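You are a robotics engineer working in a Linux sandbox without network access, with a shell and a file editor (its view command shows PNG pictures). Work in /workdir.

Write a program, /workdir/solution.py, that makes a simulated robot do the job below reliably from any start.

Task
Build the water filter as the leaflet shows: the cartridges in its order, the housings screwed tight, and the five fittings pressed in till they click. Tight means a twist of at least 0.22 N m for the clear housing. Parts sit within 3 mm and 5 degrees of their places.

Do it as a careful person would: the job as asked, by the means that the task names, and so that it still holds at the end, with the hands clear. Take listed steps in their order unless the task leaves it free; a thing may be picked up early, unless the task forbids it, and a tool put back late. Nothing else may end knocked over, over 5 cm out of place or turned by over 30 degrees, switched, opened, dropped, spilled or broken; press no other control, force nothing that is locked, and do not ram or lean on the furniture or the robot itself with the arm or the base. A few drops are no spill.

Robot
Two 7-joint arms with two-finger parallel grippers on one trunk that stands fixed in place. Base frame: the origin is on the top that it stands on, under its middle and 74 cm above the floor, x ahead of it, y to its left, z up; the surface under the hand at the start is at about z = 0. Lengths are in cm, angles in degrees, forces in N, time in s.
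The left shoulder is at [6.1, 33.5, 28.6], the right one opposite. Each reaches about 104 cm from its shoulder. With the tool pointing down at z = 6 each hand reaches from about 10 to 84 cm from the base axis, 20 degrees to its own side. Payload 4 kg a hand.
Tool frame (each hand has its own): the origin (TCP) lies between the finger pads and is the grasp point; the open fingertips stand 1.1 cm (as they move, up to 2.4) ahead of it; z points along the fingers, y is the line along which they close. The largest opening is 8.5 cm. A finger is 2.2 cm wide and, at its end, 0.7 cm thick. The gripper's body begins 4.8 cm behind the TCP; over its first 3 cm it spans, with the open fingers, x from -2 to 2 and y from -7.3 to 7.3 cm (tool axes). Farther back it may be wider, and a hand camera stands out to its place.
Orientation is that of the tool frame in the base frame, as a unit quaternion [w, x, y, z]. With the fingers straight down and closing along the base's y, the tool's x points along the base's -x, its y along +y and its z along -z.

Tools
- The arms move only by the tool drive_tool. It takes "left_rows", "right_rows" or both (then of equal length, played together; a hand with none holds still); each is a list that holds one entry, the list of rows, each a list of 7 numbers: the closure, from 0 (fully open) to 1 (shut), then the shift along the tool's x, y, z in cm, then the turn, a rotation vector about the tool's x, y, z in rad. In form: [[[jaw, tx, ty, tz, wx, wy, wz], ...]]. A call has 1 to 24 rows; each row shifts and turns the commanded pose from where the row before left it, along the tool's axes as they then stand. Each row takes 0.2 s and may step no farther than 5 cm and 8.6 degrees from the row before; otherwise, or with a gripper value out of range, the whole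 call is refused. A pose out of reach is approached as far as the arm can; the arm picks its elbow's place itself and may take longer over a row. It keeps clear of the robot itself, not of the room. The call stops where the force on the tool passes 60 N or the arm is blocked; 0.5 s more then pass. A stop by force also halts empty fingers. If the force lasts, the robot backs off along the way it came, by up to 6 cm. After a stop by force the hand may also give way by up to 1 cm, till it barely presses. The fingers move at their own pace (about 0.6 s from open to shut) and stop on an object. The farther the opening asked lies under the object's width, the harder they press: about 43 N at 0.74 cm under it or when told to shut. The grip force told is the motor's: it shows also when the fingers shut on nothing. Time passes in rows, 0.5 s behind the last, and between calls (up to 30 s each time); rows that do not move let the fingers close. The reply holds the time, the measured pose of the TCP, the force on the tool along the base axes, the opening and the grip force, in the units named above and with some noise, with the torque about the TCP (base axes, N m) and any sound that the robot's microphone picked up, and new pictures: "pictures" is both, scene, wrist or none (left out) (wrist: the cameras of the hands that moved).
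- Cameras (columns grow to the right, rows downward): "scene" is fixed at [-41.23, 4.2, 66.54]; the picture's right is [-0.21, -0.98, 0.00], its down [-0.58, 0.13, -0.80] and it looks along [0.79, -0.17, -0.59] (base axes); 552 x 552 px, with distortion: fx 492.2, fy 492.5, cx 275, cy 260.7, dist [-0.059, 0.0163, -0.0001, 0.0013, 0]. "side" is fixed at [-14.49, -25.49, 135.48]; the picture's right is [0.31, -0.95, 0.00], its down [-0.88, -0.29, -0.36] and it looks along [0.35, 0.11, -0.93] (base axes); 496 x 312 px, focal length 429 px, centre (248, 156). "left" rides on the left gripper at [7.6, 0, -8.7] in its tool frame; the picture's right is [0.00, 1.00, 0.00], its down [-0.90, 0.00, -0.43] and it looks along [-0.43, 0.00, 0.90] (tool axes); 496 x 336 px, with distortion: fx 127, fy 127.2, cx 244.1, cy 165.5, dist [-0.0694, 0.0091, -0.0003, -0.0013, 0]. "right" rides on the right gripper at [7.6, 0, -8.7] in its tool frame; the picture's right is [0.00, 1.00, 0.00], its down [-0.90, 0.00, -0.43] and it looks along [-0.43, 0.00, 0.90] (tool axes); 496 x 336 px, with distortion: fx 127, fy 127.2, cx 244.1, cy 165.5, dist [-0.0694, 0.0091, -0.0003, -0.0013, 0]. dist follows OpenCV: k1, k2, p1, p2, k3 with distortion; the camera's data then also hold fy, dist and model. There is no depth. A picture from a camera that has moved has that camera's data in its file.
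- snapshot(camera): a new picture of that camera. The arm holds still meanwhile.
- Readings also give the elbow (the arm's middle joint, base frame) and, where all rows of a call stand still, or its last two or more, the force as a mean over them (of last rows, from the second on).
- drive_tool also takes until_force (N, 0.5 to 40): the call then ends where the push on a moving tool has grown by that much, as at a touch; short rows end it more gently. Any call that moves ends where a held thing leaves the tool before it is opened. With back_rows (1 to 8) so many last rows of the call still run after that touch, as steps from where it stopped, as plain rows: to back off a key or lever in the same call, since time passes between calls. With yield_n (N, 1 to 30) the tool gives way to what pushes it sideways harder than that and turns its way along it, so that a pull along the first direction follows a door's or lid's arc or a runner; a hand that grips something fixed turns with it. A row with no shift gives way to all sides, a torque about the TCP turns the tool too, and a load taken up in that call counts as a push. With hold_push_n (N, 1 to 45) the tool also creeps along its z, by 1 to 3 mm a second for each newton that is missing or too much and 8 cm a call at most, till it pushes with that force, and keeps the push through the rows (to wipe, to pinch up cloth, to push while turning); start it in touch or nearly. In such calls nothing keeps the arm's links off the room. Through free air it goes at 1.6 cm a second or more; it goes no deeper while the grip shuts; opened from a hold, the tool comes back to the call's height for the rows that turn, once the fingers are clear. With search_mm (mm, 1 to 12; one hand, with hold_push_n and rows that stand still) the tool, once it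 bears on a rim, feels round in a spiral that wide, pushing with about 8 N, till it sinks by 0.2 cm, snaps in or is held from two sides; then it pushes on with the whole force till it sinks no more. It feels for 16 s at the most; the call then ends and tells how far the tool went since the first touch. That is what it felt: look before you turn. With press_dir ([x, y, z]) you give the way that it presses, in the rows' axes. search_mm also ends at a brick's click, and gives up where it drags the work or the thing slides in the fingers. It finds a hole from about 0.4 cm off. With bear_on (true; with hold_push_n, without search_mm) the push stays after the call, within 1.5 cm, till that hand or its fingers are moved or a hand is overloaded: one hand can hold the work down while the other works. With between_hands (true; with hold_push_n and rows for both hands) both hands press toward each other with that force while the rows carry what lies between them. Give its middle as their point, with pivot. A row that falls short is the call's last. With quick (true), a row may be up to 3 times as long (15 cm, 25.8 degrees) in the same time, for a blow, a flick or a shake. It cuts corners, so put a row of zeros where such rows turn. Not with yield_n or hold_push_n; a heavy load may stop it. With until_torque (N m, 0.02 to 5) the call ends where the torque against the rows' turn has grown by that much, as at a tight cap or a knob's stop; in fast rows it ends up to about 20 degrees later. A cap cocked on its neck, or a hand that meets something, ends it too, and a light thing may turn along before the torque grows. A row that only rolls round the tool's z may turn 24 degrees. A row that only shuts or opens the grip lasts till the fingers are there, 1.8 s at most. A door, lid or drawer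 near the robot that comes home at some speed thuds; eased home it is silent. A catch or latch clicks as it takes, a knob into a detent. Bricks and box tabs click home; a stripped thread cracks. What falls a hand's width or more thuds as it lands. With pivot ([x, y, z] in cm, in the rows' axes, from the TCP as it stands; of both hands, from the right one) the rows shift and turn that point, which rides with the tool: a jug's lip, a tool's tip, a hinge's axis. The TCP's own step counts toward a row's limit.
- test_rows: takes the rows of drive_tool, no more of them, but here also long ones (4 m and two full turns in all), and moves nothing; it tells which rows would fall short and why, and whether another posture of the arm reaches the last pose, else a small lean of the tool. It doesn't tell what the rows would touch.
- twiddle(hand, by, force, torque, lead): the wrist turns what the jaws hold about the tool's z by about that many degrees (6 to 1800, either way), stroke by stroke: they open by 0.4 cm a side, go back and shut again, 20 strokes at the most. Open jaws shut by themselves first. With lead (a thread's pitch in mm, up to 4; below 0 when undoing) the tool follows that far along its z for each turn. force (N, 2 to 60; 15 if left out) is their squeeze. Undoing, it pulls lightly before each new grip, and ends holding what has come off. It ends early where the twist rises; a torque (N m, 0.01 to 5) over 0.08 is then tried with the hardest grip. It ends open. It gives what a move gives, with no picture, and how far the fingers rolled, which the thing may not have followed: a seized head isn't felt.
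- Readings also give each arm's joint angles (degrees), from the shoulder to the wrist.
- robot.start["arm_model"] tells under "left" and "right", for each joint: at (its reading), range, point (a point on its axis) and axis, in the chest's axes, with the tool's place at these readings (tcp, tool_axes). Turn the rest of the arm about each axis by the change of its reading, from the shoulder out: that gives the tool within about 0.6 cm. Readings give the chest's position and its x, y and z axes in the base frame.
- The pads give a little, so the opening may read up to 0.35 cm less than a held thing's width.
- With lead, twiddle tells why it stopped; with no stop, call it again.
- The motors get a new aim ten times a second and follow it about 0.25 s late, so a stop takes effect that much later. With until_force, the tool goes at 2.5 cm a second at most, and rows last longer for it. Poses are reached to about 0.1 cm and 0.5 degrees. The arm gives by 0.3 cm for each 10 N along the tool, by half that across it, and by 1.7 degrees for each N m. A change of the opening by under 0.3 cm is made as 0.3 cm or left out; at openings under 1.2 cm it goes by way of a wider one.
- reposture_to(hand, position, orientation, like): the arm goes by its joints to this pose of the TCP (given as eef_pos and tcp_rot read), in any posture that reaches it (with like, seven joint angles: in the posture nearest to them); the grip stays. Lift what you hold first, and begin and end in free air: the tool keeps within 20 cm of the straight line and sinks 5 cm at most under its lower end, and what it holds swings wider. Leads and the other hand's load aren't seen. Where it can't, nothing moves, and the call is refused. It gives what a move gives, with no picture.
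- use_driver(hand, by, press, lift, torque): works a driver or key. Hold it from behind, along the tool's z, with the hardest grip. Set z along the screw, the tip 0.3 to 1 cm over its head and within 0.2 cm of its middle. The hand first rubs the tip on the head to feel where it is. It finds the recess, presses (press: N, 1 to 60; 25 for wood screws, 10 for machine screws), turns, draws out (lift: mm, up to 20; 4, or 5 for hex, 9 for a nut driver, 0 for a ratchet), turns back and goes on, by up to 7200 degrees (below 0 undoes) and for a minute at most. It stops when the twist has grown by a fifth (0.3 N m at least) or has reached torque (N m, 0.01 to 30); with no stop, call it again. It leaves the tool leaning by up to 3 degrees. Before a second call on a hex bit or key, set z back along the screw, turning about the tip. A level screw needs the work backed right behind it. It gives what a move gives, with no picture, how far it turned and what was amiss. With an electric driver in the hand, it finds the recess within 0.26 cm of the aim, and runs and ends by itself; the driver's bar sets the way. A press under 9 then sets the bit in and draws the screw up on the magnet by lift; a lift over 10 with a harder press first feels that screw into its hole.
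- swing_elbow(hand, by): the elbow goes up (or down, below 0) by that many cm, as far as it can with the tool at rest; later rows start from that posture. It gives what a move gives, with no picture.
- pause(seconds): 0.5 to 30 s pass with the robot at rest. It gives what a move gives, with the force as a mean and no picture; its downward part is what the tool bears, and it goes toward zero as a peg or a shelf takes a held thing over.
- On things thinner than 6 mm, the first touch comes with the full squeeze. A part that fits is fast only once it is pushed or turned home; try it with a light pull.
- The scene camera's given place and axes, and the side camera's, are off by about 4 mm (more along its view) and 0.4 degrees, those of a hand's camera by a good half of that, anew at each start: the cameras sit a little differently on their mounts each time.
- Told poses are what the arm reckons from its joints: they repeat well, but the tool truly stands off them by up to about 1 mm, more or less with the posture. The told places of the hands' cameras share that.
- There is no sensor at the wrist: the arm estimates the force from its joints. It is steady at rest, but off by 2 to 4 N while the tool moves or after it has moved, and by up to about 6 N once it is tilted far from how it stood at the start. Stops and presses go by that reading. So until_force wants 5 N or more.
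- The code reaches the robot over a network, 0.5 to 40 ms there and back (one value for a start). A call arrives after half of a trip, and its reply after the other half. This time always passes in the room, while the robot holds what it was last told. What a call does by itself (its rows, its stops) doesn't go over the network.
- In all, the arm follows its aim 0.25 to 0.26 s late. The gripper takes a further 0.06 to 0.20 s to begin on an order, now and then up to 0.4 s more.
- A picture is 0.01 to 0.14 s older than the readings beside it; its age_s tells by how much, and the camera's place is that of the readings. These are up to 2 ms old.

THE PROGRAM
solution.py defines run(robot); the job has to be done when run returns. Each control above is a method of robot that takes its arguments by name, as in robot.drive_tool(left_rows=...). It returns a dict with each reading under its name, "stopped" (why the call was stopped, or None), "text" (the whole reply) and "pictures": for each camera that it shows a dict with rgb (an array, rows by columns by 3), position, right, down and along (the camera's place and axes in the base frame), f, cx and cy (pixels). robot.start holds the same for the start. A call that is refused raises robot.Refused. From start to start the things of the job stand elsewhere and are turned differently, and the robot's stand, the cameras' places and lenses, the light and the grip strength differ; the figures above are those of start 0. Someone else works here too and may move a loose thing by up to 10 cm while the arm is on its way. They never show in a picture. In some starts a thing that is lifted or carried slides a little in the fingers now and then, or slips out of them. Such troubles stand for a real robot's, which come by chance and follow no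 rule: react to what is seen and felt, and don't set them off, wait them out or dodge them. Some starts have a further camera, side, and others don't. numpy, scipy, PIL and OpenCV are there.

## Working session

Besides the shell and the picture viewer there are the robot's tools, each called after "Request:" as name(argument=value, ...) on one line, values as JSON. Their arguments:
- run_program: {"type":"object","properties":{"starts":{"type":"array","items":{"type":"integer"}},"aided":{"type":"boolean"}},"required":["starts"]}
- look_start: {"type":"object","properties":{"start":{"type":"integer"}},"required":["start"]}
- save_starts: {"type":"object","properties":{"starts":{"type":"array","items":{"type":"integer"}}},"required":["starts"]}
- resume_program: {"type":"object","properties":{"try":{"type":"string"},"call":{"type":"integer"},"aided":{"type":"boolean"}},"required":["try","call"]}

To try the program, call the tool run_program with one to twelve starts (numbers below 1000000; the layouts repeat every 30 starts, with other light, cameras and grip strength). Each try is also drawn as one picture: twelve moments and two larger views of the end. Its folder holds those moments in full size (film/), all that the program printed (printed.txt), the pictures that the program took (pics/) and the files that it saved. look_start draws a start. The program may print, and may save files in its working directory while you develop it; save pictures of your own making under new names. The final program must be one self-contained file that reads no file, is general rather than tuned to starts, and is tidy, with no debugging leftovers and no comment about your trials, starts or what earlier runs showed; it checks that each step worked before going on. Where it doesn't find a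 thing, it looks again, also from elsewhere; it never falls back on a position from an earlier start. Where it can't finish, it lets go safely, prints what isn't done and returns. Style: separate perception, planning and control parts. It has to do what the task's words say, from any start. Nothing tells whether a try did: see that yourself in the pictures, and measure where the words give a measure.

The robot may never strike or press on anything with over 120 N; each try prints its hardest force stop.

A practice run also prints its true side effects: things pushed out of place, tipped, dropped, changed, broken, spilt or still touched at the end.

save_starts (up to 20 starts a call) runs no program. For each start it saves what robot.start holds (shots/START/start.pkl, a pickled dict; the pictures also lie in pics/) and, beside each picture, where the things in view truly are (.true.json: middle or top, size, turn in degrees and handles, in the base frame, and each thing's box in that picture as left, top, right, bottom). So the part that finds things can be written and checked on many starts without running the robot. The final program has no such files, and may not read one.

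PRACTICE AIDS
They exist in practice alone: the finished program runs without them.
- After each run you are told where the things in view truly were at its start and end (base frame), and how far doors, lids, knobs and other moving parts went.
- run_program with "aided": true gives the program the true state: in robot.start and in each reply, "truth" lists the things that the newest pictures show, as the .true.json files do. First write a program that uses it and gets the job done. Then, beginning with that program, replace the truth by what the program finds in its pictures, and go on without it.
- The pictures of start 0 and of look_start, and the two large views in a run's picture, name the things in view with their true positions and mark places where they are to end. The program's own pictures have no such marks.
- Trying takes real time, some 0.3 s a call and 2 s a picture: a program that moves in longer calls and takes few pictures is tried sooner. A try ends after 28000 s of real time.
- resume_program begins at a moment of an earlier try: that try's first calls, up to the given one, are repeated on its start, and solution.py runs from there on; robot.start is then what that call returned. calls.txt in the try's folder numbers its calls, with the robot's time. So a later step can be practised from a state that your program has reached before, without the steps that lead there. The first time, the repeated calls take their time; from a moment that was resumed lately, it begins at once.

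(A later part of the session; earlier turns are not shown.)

View /workdir/v/ortho.png

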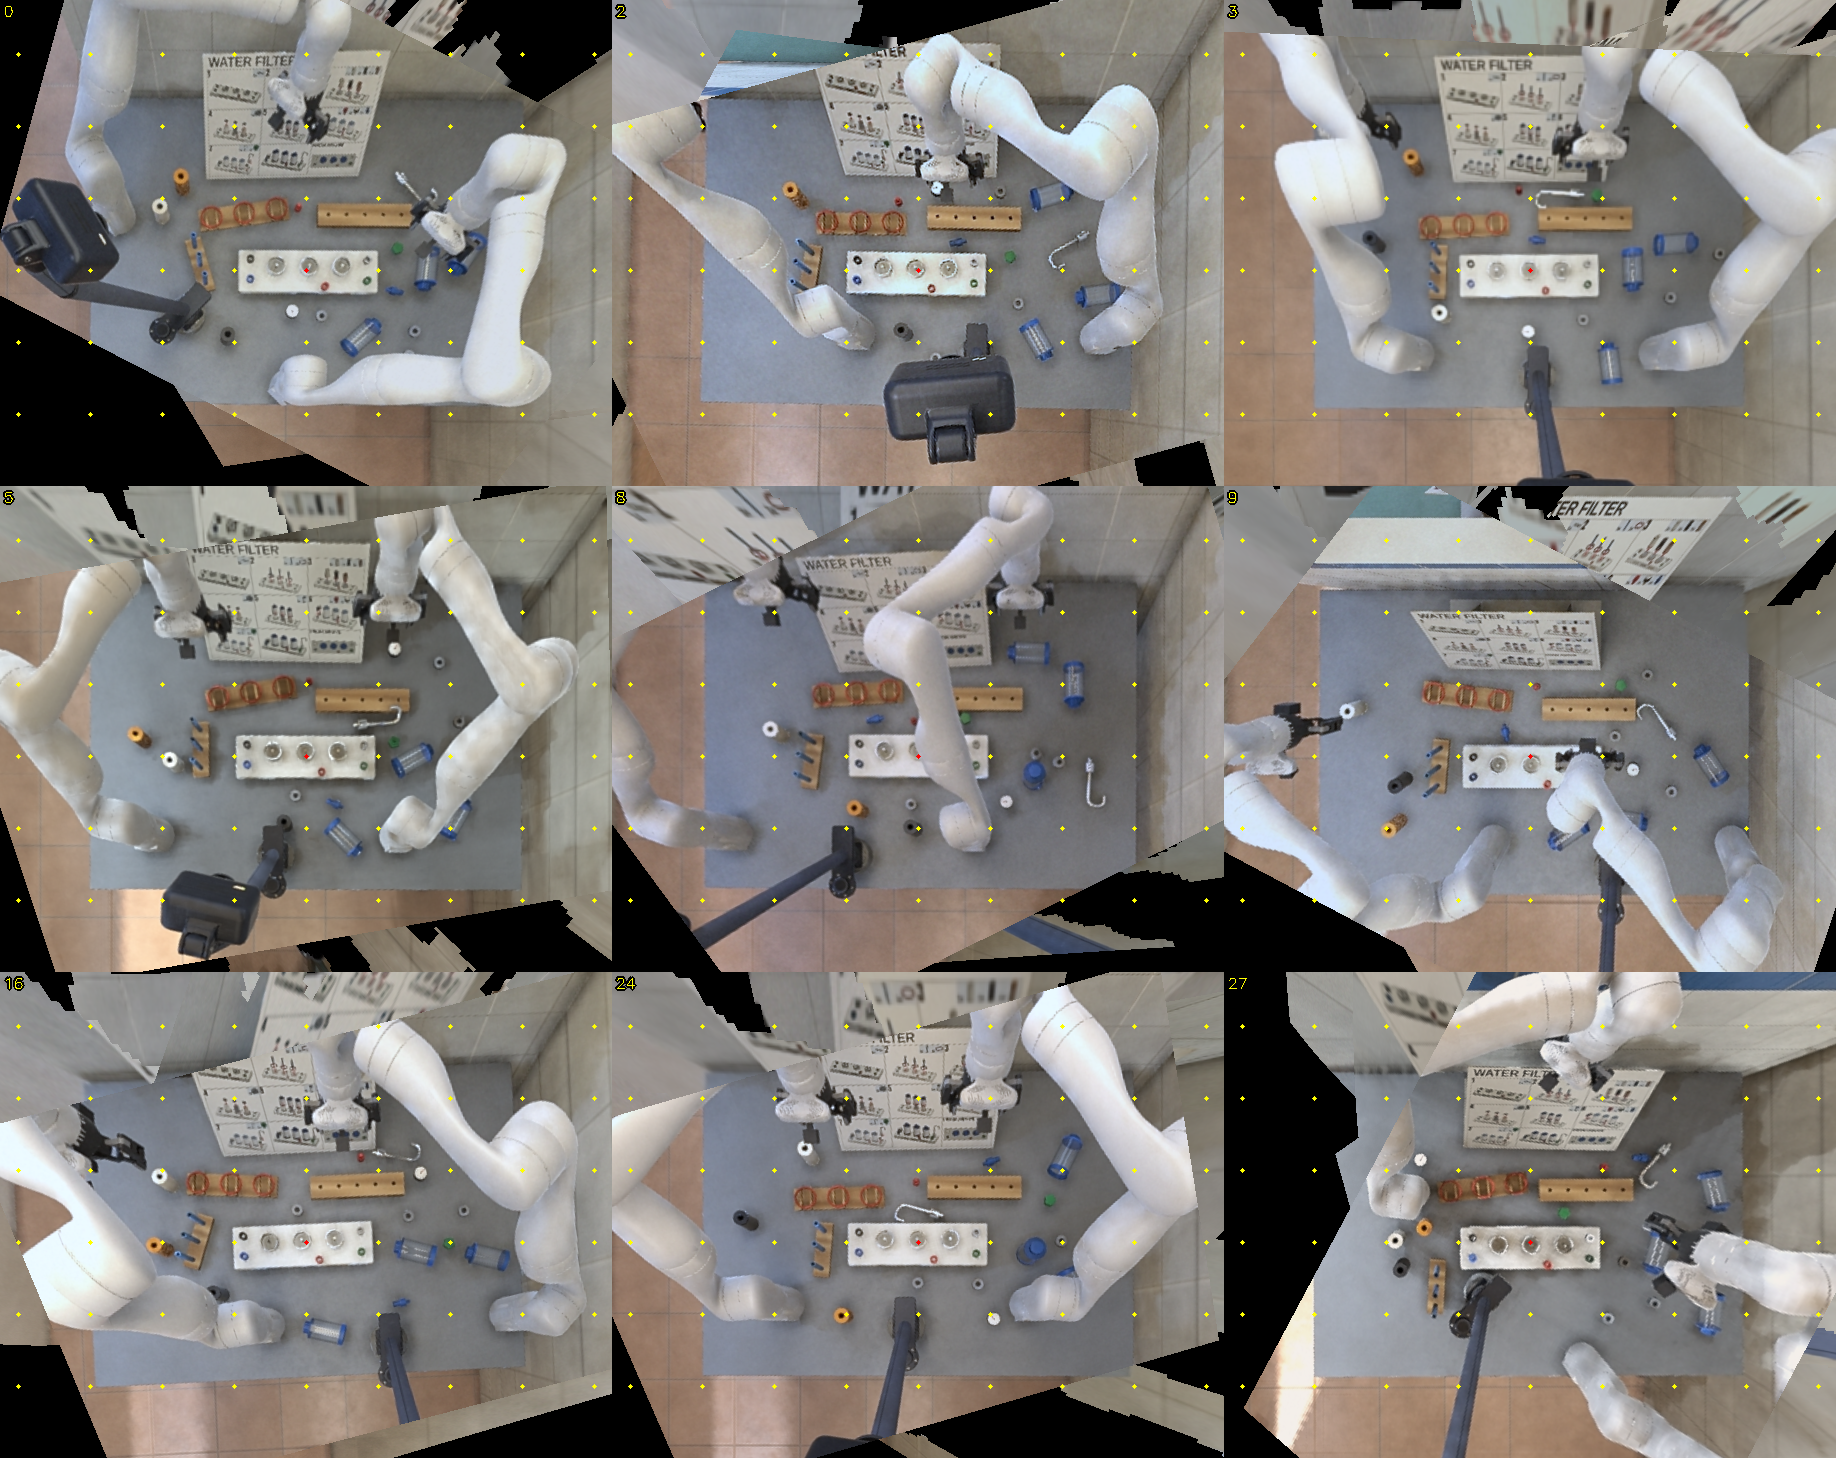

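```bash
cd /workdir; ls dev dev/src; wc -l dev/src/*.py; cat dev/src/a_common.py dev/src/b_models.py
```

```text
dev:
__pycache__
build.py
geo.py
kin0.py
kin1.py
manif.pkl
mech.py
mount0r.pkl
pf.py
rect.py
sol.py
src
t1.py
t10.py
t2.py
t3.py
t4.py
t5.py
t6.py
t7.py
t8.py
t9.py
t_null.py
tv.py
xl.py

dev/src:
a_common.py
b_models.py
c_robot.py
d_perception.py
  117 dev/src/a_common.py
  147 dev/src/b_models.py
  150 dev/src/c_robot.py
  299 dev/src/d_perception.py
  713 total
"""Builds the water filter as its leaflet shows.

The file has five parts: geometry, the models of the things, perception, planning and control.
Lengths are in cm, angles in radians unless a name says otherwise, poses are 4 x 4 matrices.
"""
import os

os.environ.setdefault("OMP_NUM_THREADS", "1")
os.environ.setdefault("OPENBLAS_NUM_THREADS", "1")

from dataclasses import dataclass, field

import cv2
import numpy as np
from scipy.spatial.transform import Rotation

cv2.setNumThreads(1)

# ======================================================================================
# Geometry
# ======================================================================================

EX, EY, EZ = np.eye(3)
DEG = np.pi / 180
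DOWN = np.diag([-1.0, 1.0, -1.0])
HANDS = ("left", "right")


def norm(v):
    return np.linalg.norm(v, axis=-1)


def unit(v):
    return v / np.maximum(norm(v), 1e-9)[..., None]


def dot(a, b):
    return (a * b).sum(-1)


def wrap(angle):
    return (angle + np.pi) % (2 * np.pi) - np.pi


def heading(v):
    return np.arctan2(v[..., 1], v[..., 0])


def direction(angle):
    return np.stack([np.cos(angle), np.sin(angle), np.zeros_like(angle)], -1)


def about(axis, angle):
    """Rotation matrices about one unit axis by one angle or an array of them."""
    x, y, z = axis
    k = np.array([[0, -z, y], [z, 0, -x], [-y, x, 0.0]])
    angle = np.asarray(angle, float)[..., None, None]
    return np.eye(3) + np.sin(angle) * k + (1 - np.cos(angle)) * (k @ k)


def from_rotvec(v):
    v = np.asarray(v, float)
    return Rotation.from_rotvec(v.reshape(-1, 3)).as_matrix().reshape(v.shape[:-1] + (3, 3))


def to_rotvec(r):
    return Rotation.from_matrix(r.reshape(-1, 3, 3)).as_rotvec().reshape(r.shape[:-2] + (3,))


def swing(a, b):
    """The smallest rotation that takes the direction a to the direction b."""
    axis = np.cross(a, b)
    return from_rotvec(unit(axis) * np.arctan2(norm(axis), dot(a, b))[..., None])


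def pose(position=(0.0, 0.0, 0.0), rotation=np.eye(3)):
    position = np.asarray(position, float)
    out = np.zeros(np.broadcast_shapes(position.shape[:-1], rotation.shape[:-2]) + (4, 4))
    out[..., :3, :3], out[..., :3, 3], out[..., 3, 3] = rotation, position, 1
    return out


def inverse(t):
    r = np.swapaxes(t[..., :3, :3], -1, -2)
    return pose(-(r @ t[..., :3, 3:])[..., 0], r)


def apply(t, points):
    """Points of a frame in its parent; for a stack of poses, one set of points per pose."""
    points = np.asarray(points, float)
    if points.ndim == 1:
        return t[..., :3, :3] @ points + t[..., :3, 3]
    return points @ np.swapaxes(t[..., :3, :3], -1, -2) + t[..., None, :3, 3]


def shifted(t, by):
    return pose(t[..., :3, 3] + by, t[..., :3, :3])


def turned(t, rotation, point):
    """The pose t after a rotation (in the parent's axes) about a point."""
    arm = (t[..., :3, 3] - point)[..., None]
    return pose((rotation @ arm)[..., 0] + point, rotation @ t[..., :3, :3])


def spun(angle):
    return pose(rotation=about(EZ, angle))


def lean(t):
    """The angle between a frame's z axis and the vertical."""
    return np.arccos(np.clip(t[..., 2, 2], -1, 1))


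def grid(*axes):
    """All combinations of the values given, one array for each argument."""
    return [a.ravel() for a in np.meshgrid(*axes, indexing="ij")]
# ======================================================================================
# Models of the things
# ======================================================================================

# Looks: hue (colour minus its mean, over its brightness) and the range of brightness, the bench being 1.
LOOKS = {
    "none": ((0, 0, 0), 0.45, 1.3),
    "red": ((0.9, -0.45, -0.45), 0.3, 2.5),
    "green": ((-0.25, 0.45, -0.2), 0.3, 2.5),
    "blue": ((-0.45, -0.08, 0.53), 0.3, 2.5),
    "sky": ((-0.4, 0.02, 0.38), 0.3, 2.5),
    "orange": ((0.55, 0.02, -0.57), 0.3, 2.5),
    "wood": ((0.38, 0.0, -0.38), 0.3, 2.5),
    "white": ((0, 0, 0), 1.35, 3.0),
    "pale": ((0, 0, 0), 0.6, 3.0),
    "grey": ((0, 0, 0), 0.95, 1.7),
    "dim": ((0, 0, 0), 0.3, 0.95),
    "soot": ((0, 0, 0), 0.3, 0.85),
    "black": ((0, 0, 0), 0.0, 0.55),
    "chrome": ((0, 0, 0), 0.0, 3.0),
}
LOOK = {name: i for i, name in enumerate(LOOKS)}
HUE = np.array([look[0] for look in LOOKS.values()], float)
BRIGHTNESS = np.array([look[1:] for look in LOOKS.values()])


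@dataclass
class Drum:
    """A cylinder from a to b, perhaps bored, with the looks of its side, its ends and its bore."""
    a: np.ndarray
    b: np.ndarray
    radius: float
    side: str
    ends: str = None
    bore: float = 0.0
    inside: str = None


def drum(z0, z1, radius, *looks, at=(0, 0), **more):
    return Drum(np.r_[at, z0], np.r_[at, z1], radius, *looks, **more)


def pipe(points, radius, look):
    points = np.asarray(points, float)
    slack = 0.04 * unit(points[1:] - points[:-1])
    return [Drum(a - s, b + s, radius, look) for a, b, s in zip(points[:-1], points[1:], slack)]


class Shape:
    """A body made of drums. It tells what a ray sees and where its edges lie."""

    def __init__(self, drums):
        self.drums = drums
        self.a = np.array([d.a for d in drums], float)
        span = np.array([d.b for d in drums]) - self.a
        self.length, self.axis = norm(span), unit(span)
        self.radius = np.array([d.radius for d in drums])
        self.bore = np.array([d.bore for d in drums])
        self.looks = np.array([[LOOK[n or d.side] for n in (d.side, d.inside, d.ends, d.ends)] for d in drums])
        across = unit(np.cross(self.axis, np.where(np.abs(self.axis[:, 1:2]) < 0.9, EY, EZ)))
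        self.frames = np.stack([across, np.cross(self.axis, across), self.axis], -1)
        self.hull = np.concatenate([self._rim(i, z, self.radius[i], 16)[0]
                                    for i in range(len(drums)) for z in (0, self.length[i])])

    def _rim(self, i, z, radius, count):
        angle = (np.arange(count) + 0.5) * 2 * np.pi / count
        axes = self.frames[i].T
        return self.a[i] + (radius * direction(angle) + z * EZ) @ axes, direction(angle + np.pi / 2) @ axes

    def cast(self, eye, rays):
        """The look and the distance of the first surface that each ray meets."""
        o = np.einsum("mi,mij->mj", eye - self.a, self.frames)
        d = np.einsum("ni,mij->nmj", rays, self.frames)
        a, b = dot(d[..., :2], d[..., :2]) + 1e-12, dot(d[..., :2], o[:, :2])
        hits = []
        for radius, sign in ((self.radius - 0.01, -1), (self.bore + 0.01, 1)):
            root = b * b - a * (dot(o[:, :2], o[:, :2]) - radius ** 2)
            t = (-b + sign * np.sqrt(np.abs(root))) / a
            z = o[:, 2] + t * d[..., 2]
            hits.append(np.where((root > 0) & (radius > 0.02) & (z > 0) & (z < self.length), t, np.inf))
        for z in (0.0, self.length):
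            t = (z - o[:, 2]) / np.where(np.abs(d[..., 2]) < 1e-9, 1e-9, d[..., 2])
            r = norm(o[:, :2] + t[..., None] * d[..., :2])
            hits.append(np.where((r >= self.bore) & (r < self.radius), t, np.inf))
        hits = np.stack(hits, -1).reshape(len(rays), self.looks.size)
        hits[hits < 0] = np.inf
        first = hits.argmin(1)
        distance = hits[np.arange(len(rays)), first]
        return np.where(np.isfinite(distance), self.looks.ravel()[first], 0), distance

    def edges(self, eye, spacing):
        """Points on the edges seen from the eye, their normals, and the looks behind and ahead of them."""
        pieces = []
        for i, length in enumerate(self.length):
            if length > 0.1 or self.bore[i] == 0:
                for z, radius in zip(*grid((0, length) if length > 0.1 else (length,),
                                           sorted({self.radius[i], self.bore[i]} - {0}))):
                    pieces.append(self._rim(i, z, radius, max(10, int(2 * np.pi * radius / spacing))))
            local = (eye - self.a[i]) @ self.frames[i]
            if norm(local[:2]) > self.radius[i] and length > 0.3:
                count = max(1, int(length / spacing))
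                half = np.arccos(self.radius[i] / norm(local[:2]))
                angle, z = grid(heading(local) + np.array([-half, half]), (np.arange(count) + 0.5) / count)
                points = self.radius[i] * direction(angle) + np.outer(z * length, EZ)
                pieces.append((self.a[i] + points @ self.frames[i].T, np.tile(self.axis[i], (len(z), 1))))
        points, tangents = (np.concatenate(p) for p in zip(*pieces))
        seen = self.cast(eye, unit(points - eye))[1] > norm(points - eye) - 0.12
        points, normals = points[seen], unit(np.cross(tangents, points - eye)[seen])
        behind, ahead = (self.cast(eye, unit(points + side * 0.13 * normals - eye))[0] for side in (-1, 1))
        keep = behind != ahead
        return points[keep], normals[keep], behind[keep], ahead[keep]


def cartridge_shape(side, ends):
    return Shape([drum(0, 7.2, 1.92, side, ends, bore=0.78, inside="black" if ends == "soot" else "dim")])


def tap_shape():
    bend = [(2.15 - 2.15 * np.cos(a), 0, 11.4 + 1.9 * np.sin(a)) for a in np.linspace(0, np.pi, 7)]
    return Shape([drum(0, 1.2, 0.5, "chrome"), drum(1.2, 3.6, 1.3, "chrome")]
                 + pipe([(0, 0, 3.6)] + bend + [(4.3, 0, 10.9)], 0.43, "chrome"))


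SHAPES = {
    "tube": Shape([drum(0, 8.8, 0.68, "sky", bore=0.42, inside="black")]),
    "seal": Shape(pipe(2.75 * direction(np.arange(17) * np.pi / 8) + 0.25 * EZ, 0.25, "red")),
    "white": cartridge_shape("pale", "white"),
    "black": cartridge_shape("black", "soot"),
    "orange": cartridge_shape("orange", "orange"),
    "collar": Shape([drum(0, 1.2, 1.52, "dim", "grey", bore=0.74, inside="black")]),
    "housing": Shape([drum(0, 1.2, 2.83, "blue", bore=2.72), drum(9.0, 9.4, 2.83, "blue"),
                      drum(9.4, 11.0, 1.7, "blue")]),
    "plug": Shape([drum(0, 1.2, 0.48, "red"), drum(1.2, 2.6, 0.92, "red")]),
    "gauge": Shape([drum(0, 1.2, 0.5, "orange"), drum(1.2, 1.9, 0.85, "orange"), drum(1.9, 3.55, 1.8, "black"),
                    drum(3.55, 3.6, 1.6, "white")]),
    "connector": Shape([drum(0, 1.2, 0.48, "blue"), drum(1.2, 2.8, 1.08, "blue"), drum(2.8, 4.75, 0.7, "blue")]),
    "knob": Shape([drum(0, 1.2, 0.5, "green"), drum(1.2, 2.0, 0.8, "green"), drum(2.0, 3.0, 1.55, "green")]),
    "tap": tap_shape(),
}

# The manifold's frame: its middle socket, x toward the tap's end, y toward the leaflet.
PLATE_TOP, PORT_TOP, SOCKET_TOP, PIN_TOP = 2.8, 4.2, 4.4, 4.8
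SOCKETS = [(-8.8, 0.0), (0.0, 0.0), (8.8, 0.0)]
PORTS = {"gauge": (-15.8, 1.9), "connector": (-15.8, -3.5), "plug": (4.4, -5.4),
         "tap": (15.8, 1.8), "knob": (15.8, -3.8)}
PORT_LOOKS = {"gauge": "black", "connector": "blue", "plug": "red", "tap": "grey", "knob": "green"}
PLATE_LOW, PLATE_HIGH = np.array([-19.0, -7.0, 0.0]), np.array([19.0, 4.6, PLATE_TOP])
```

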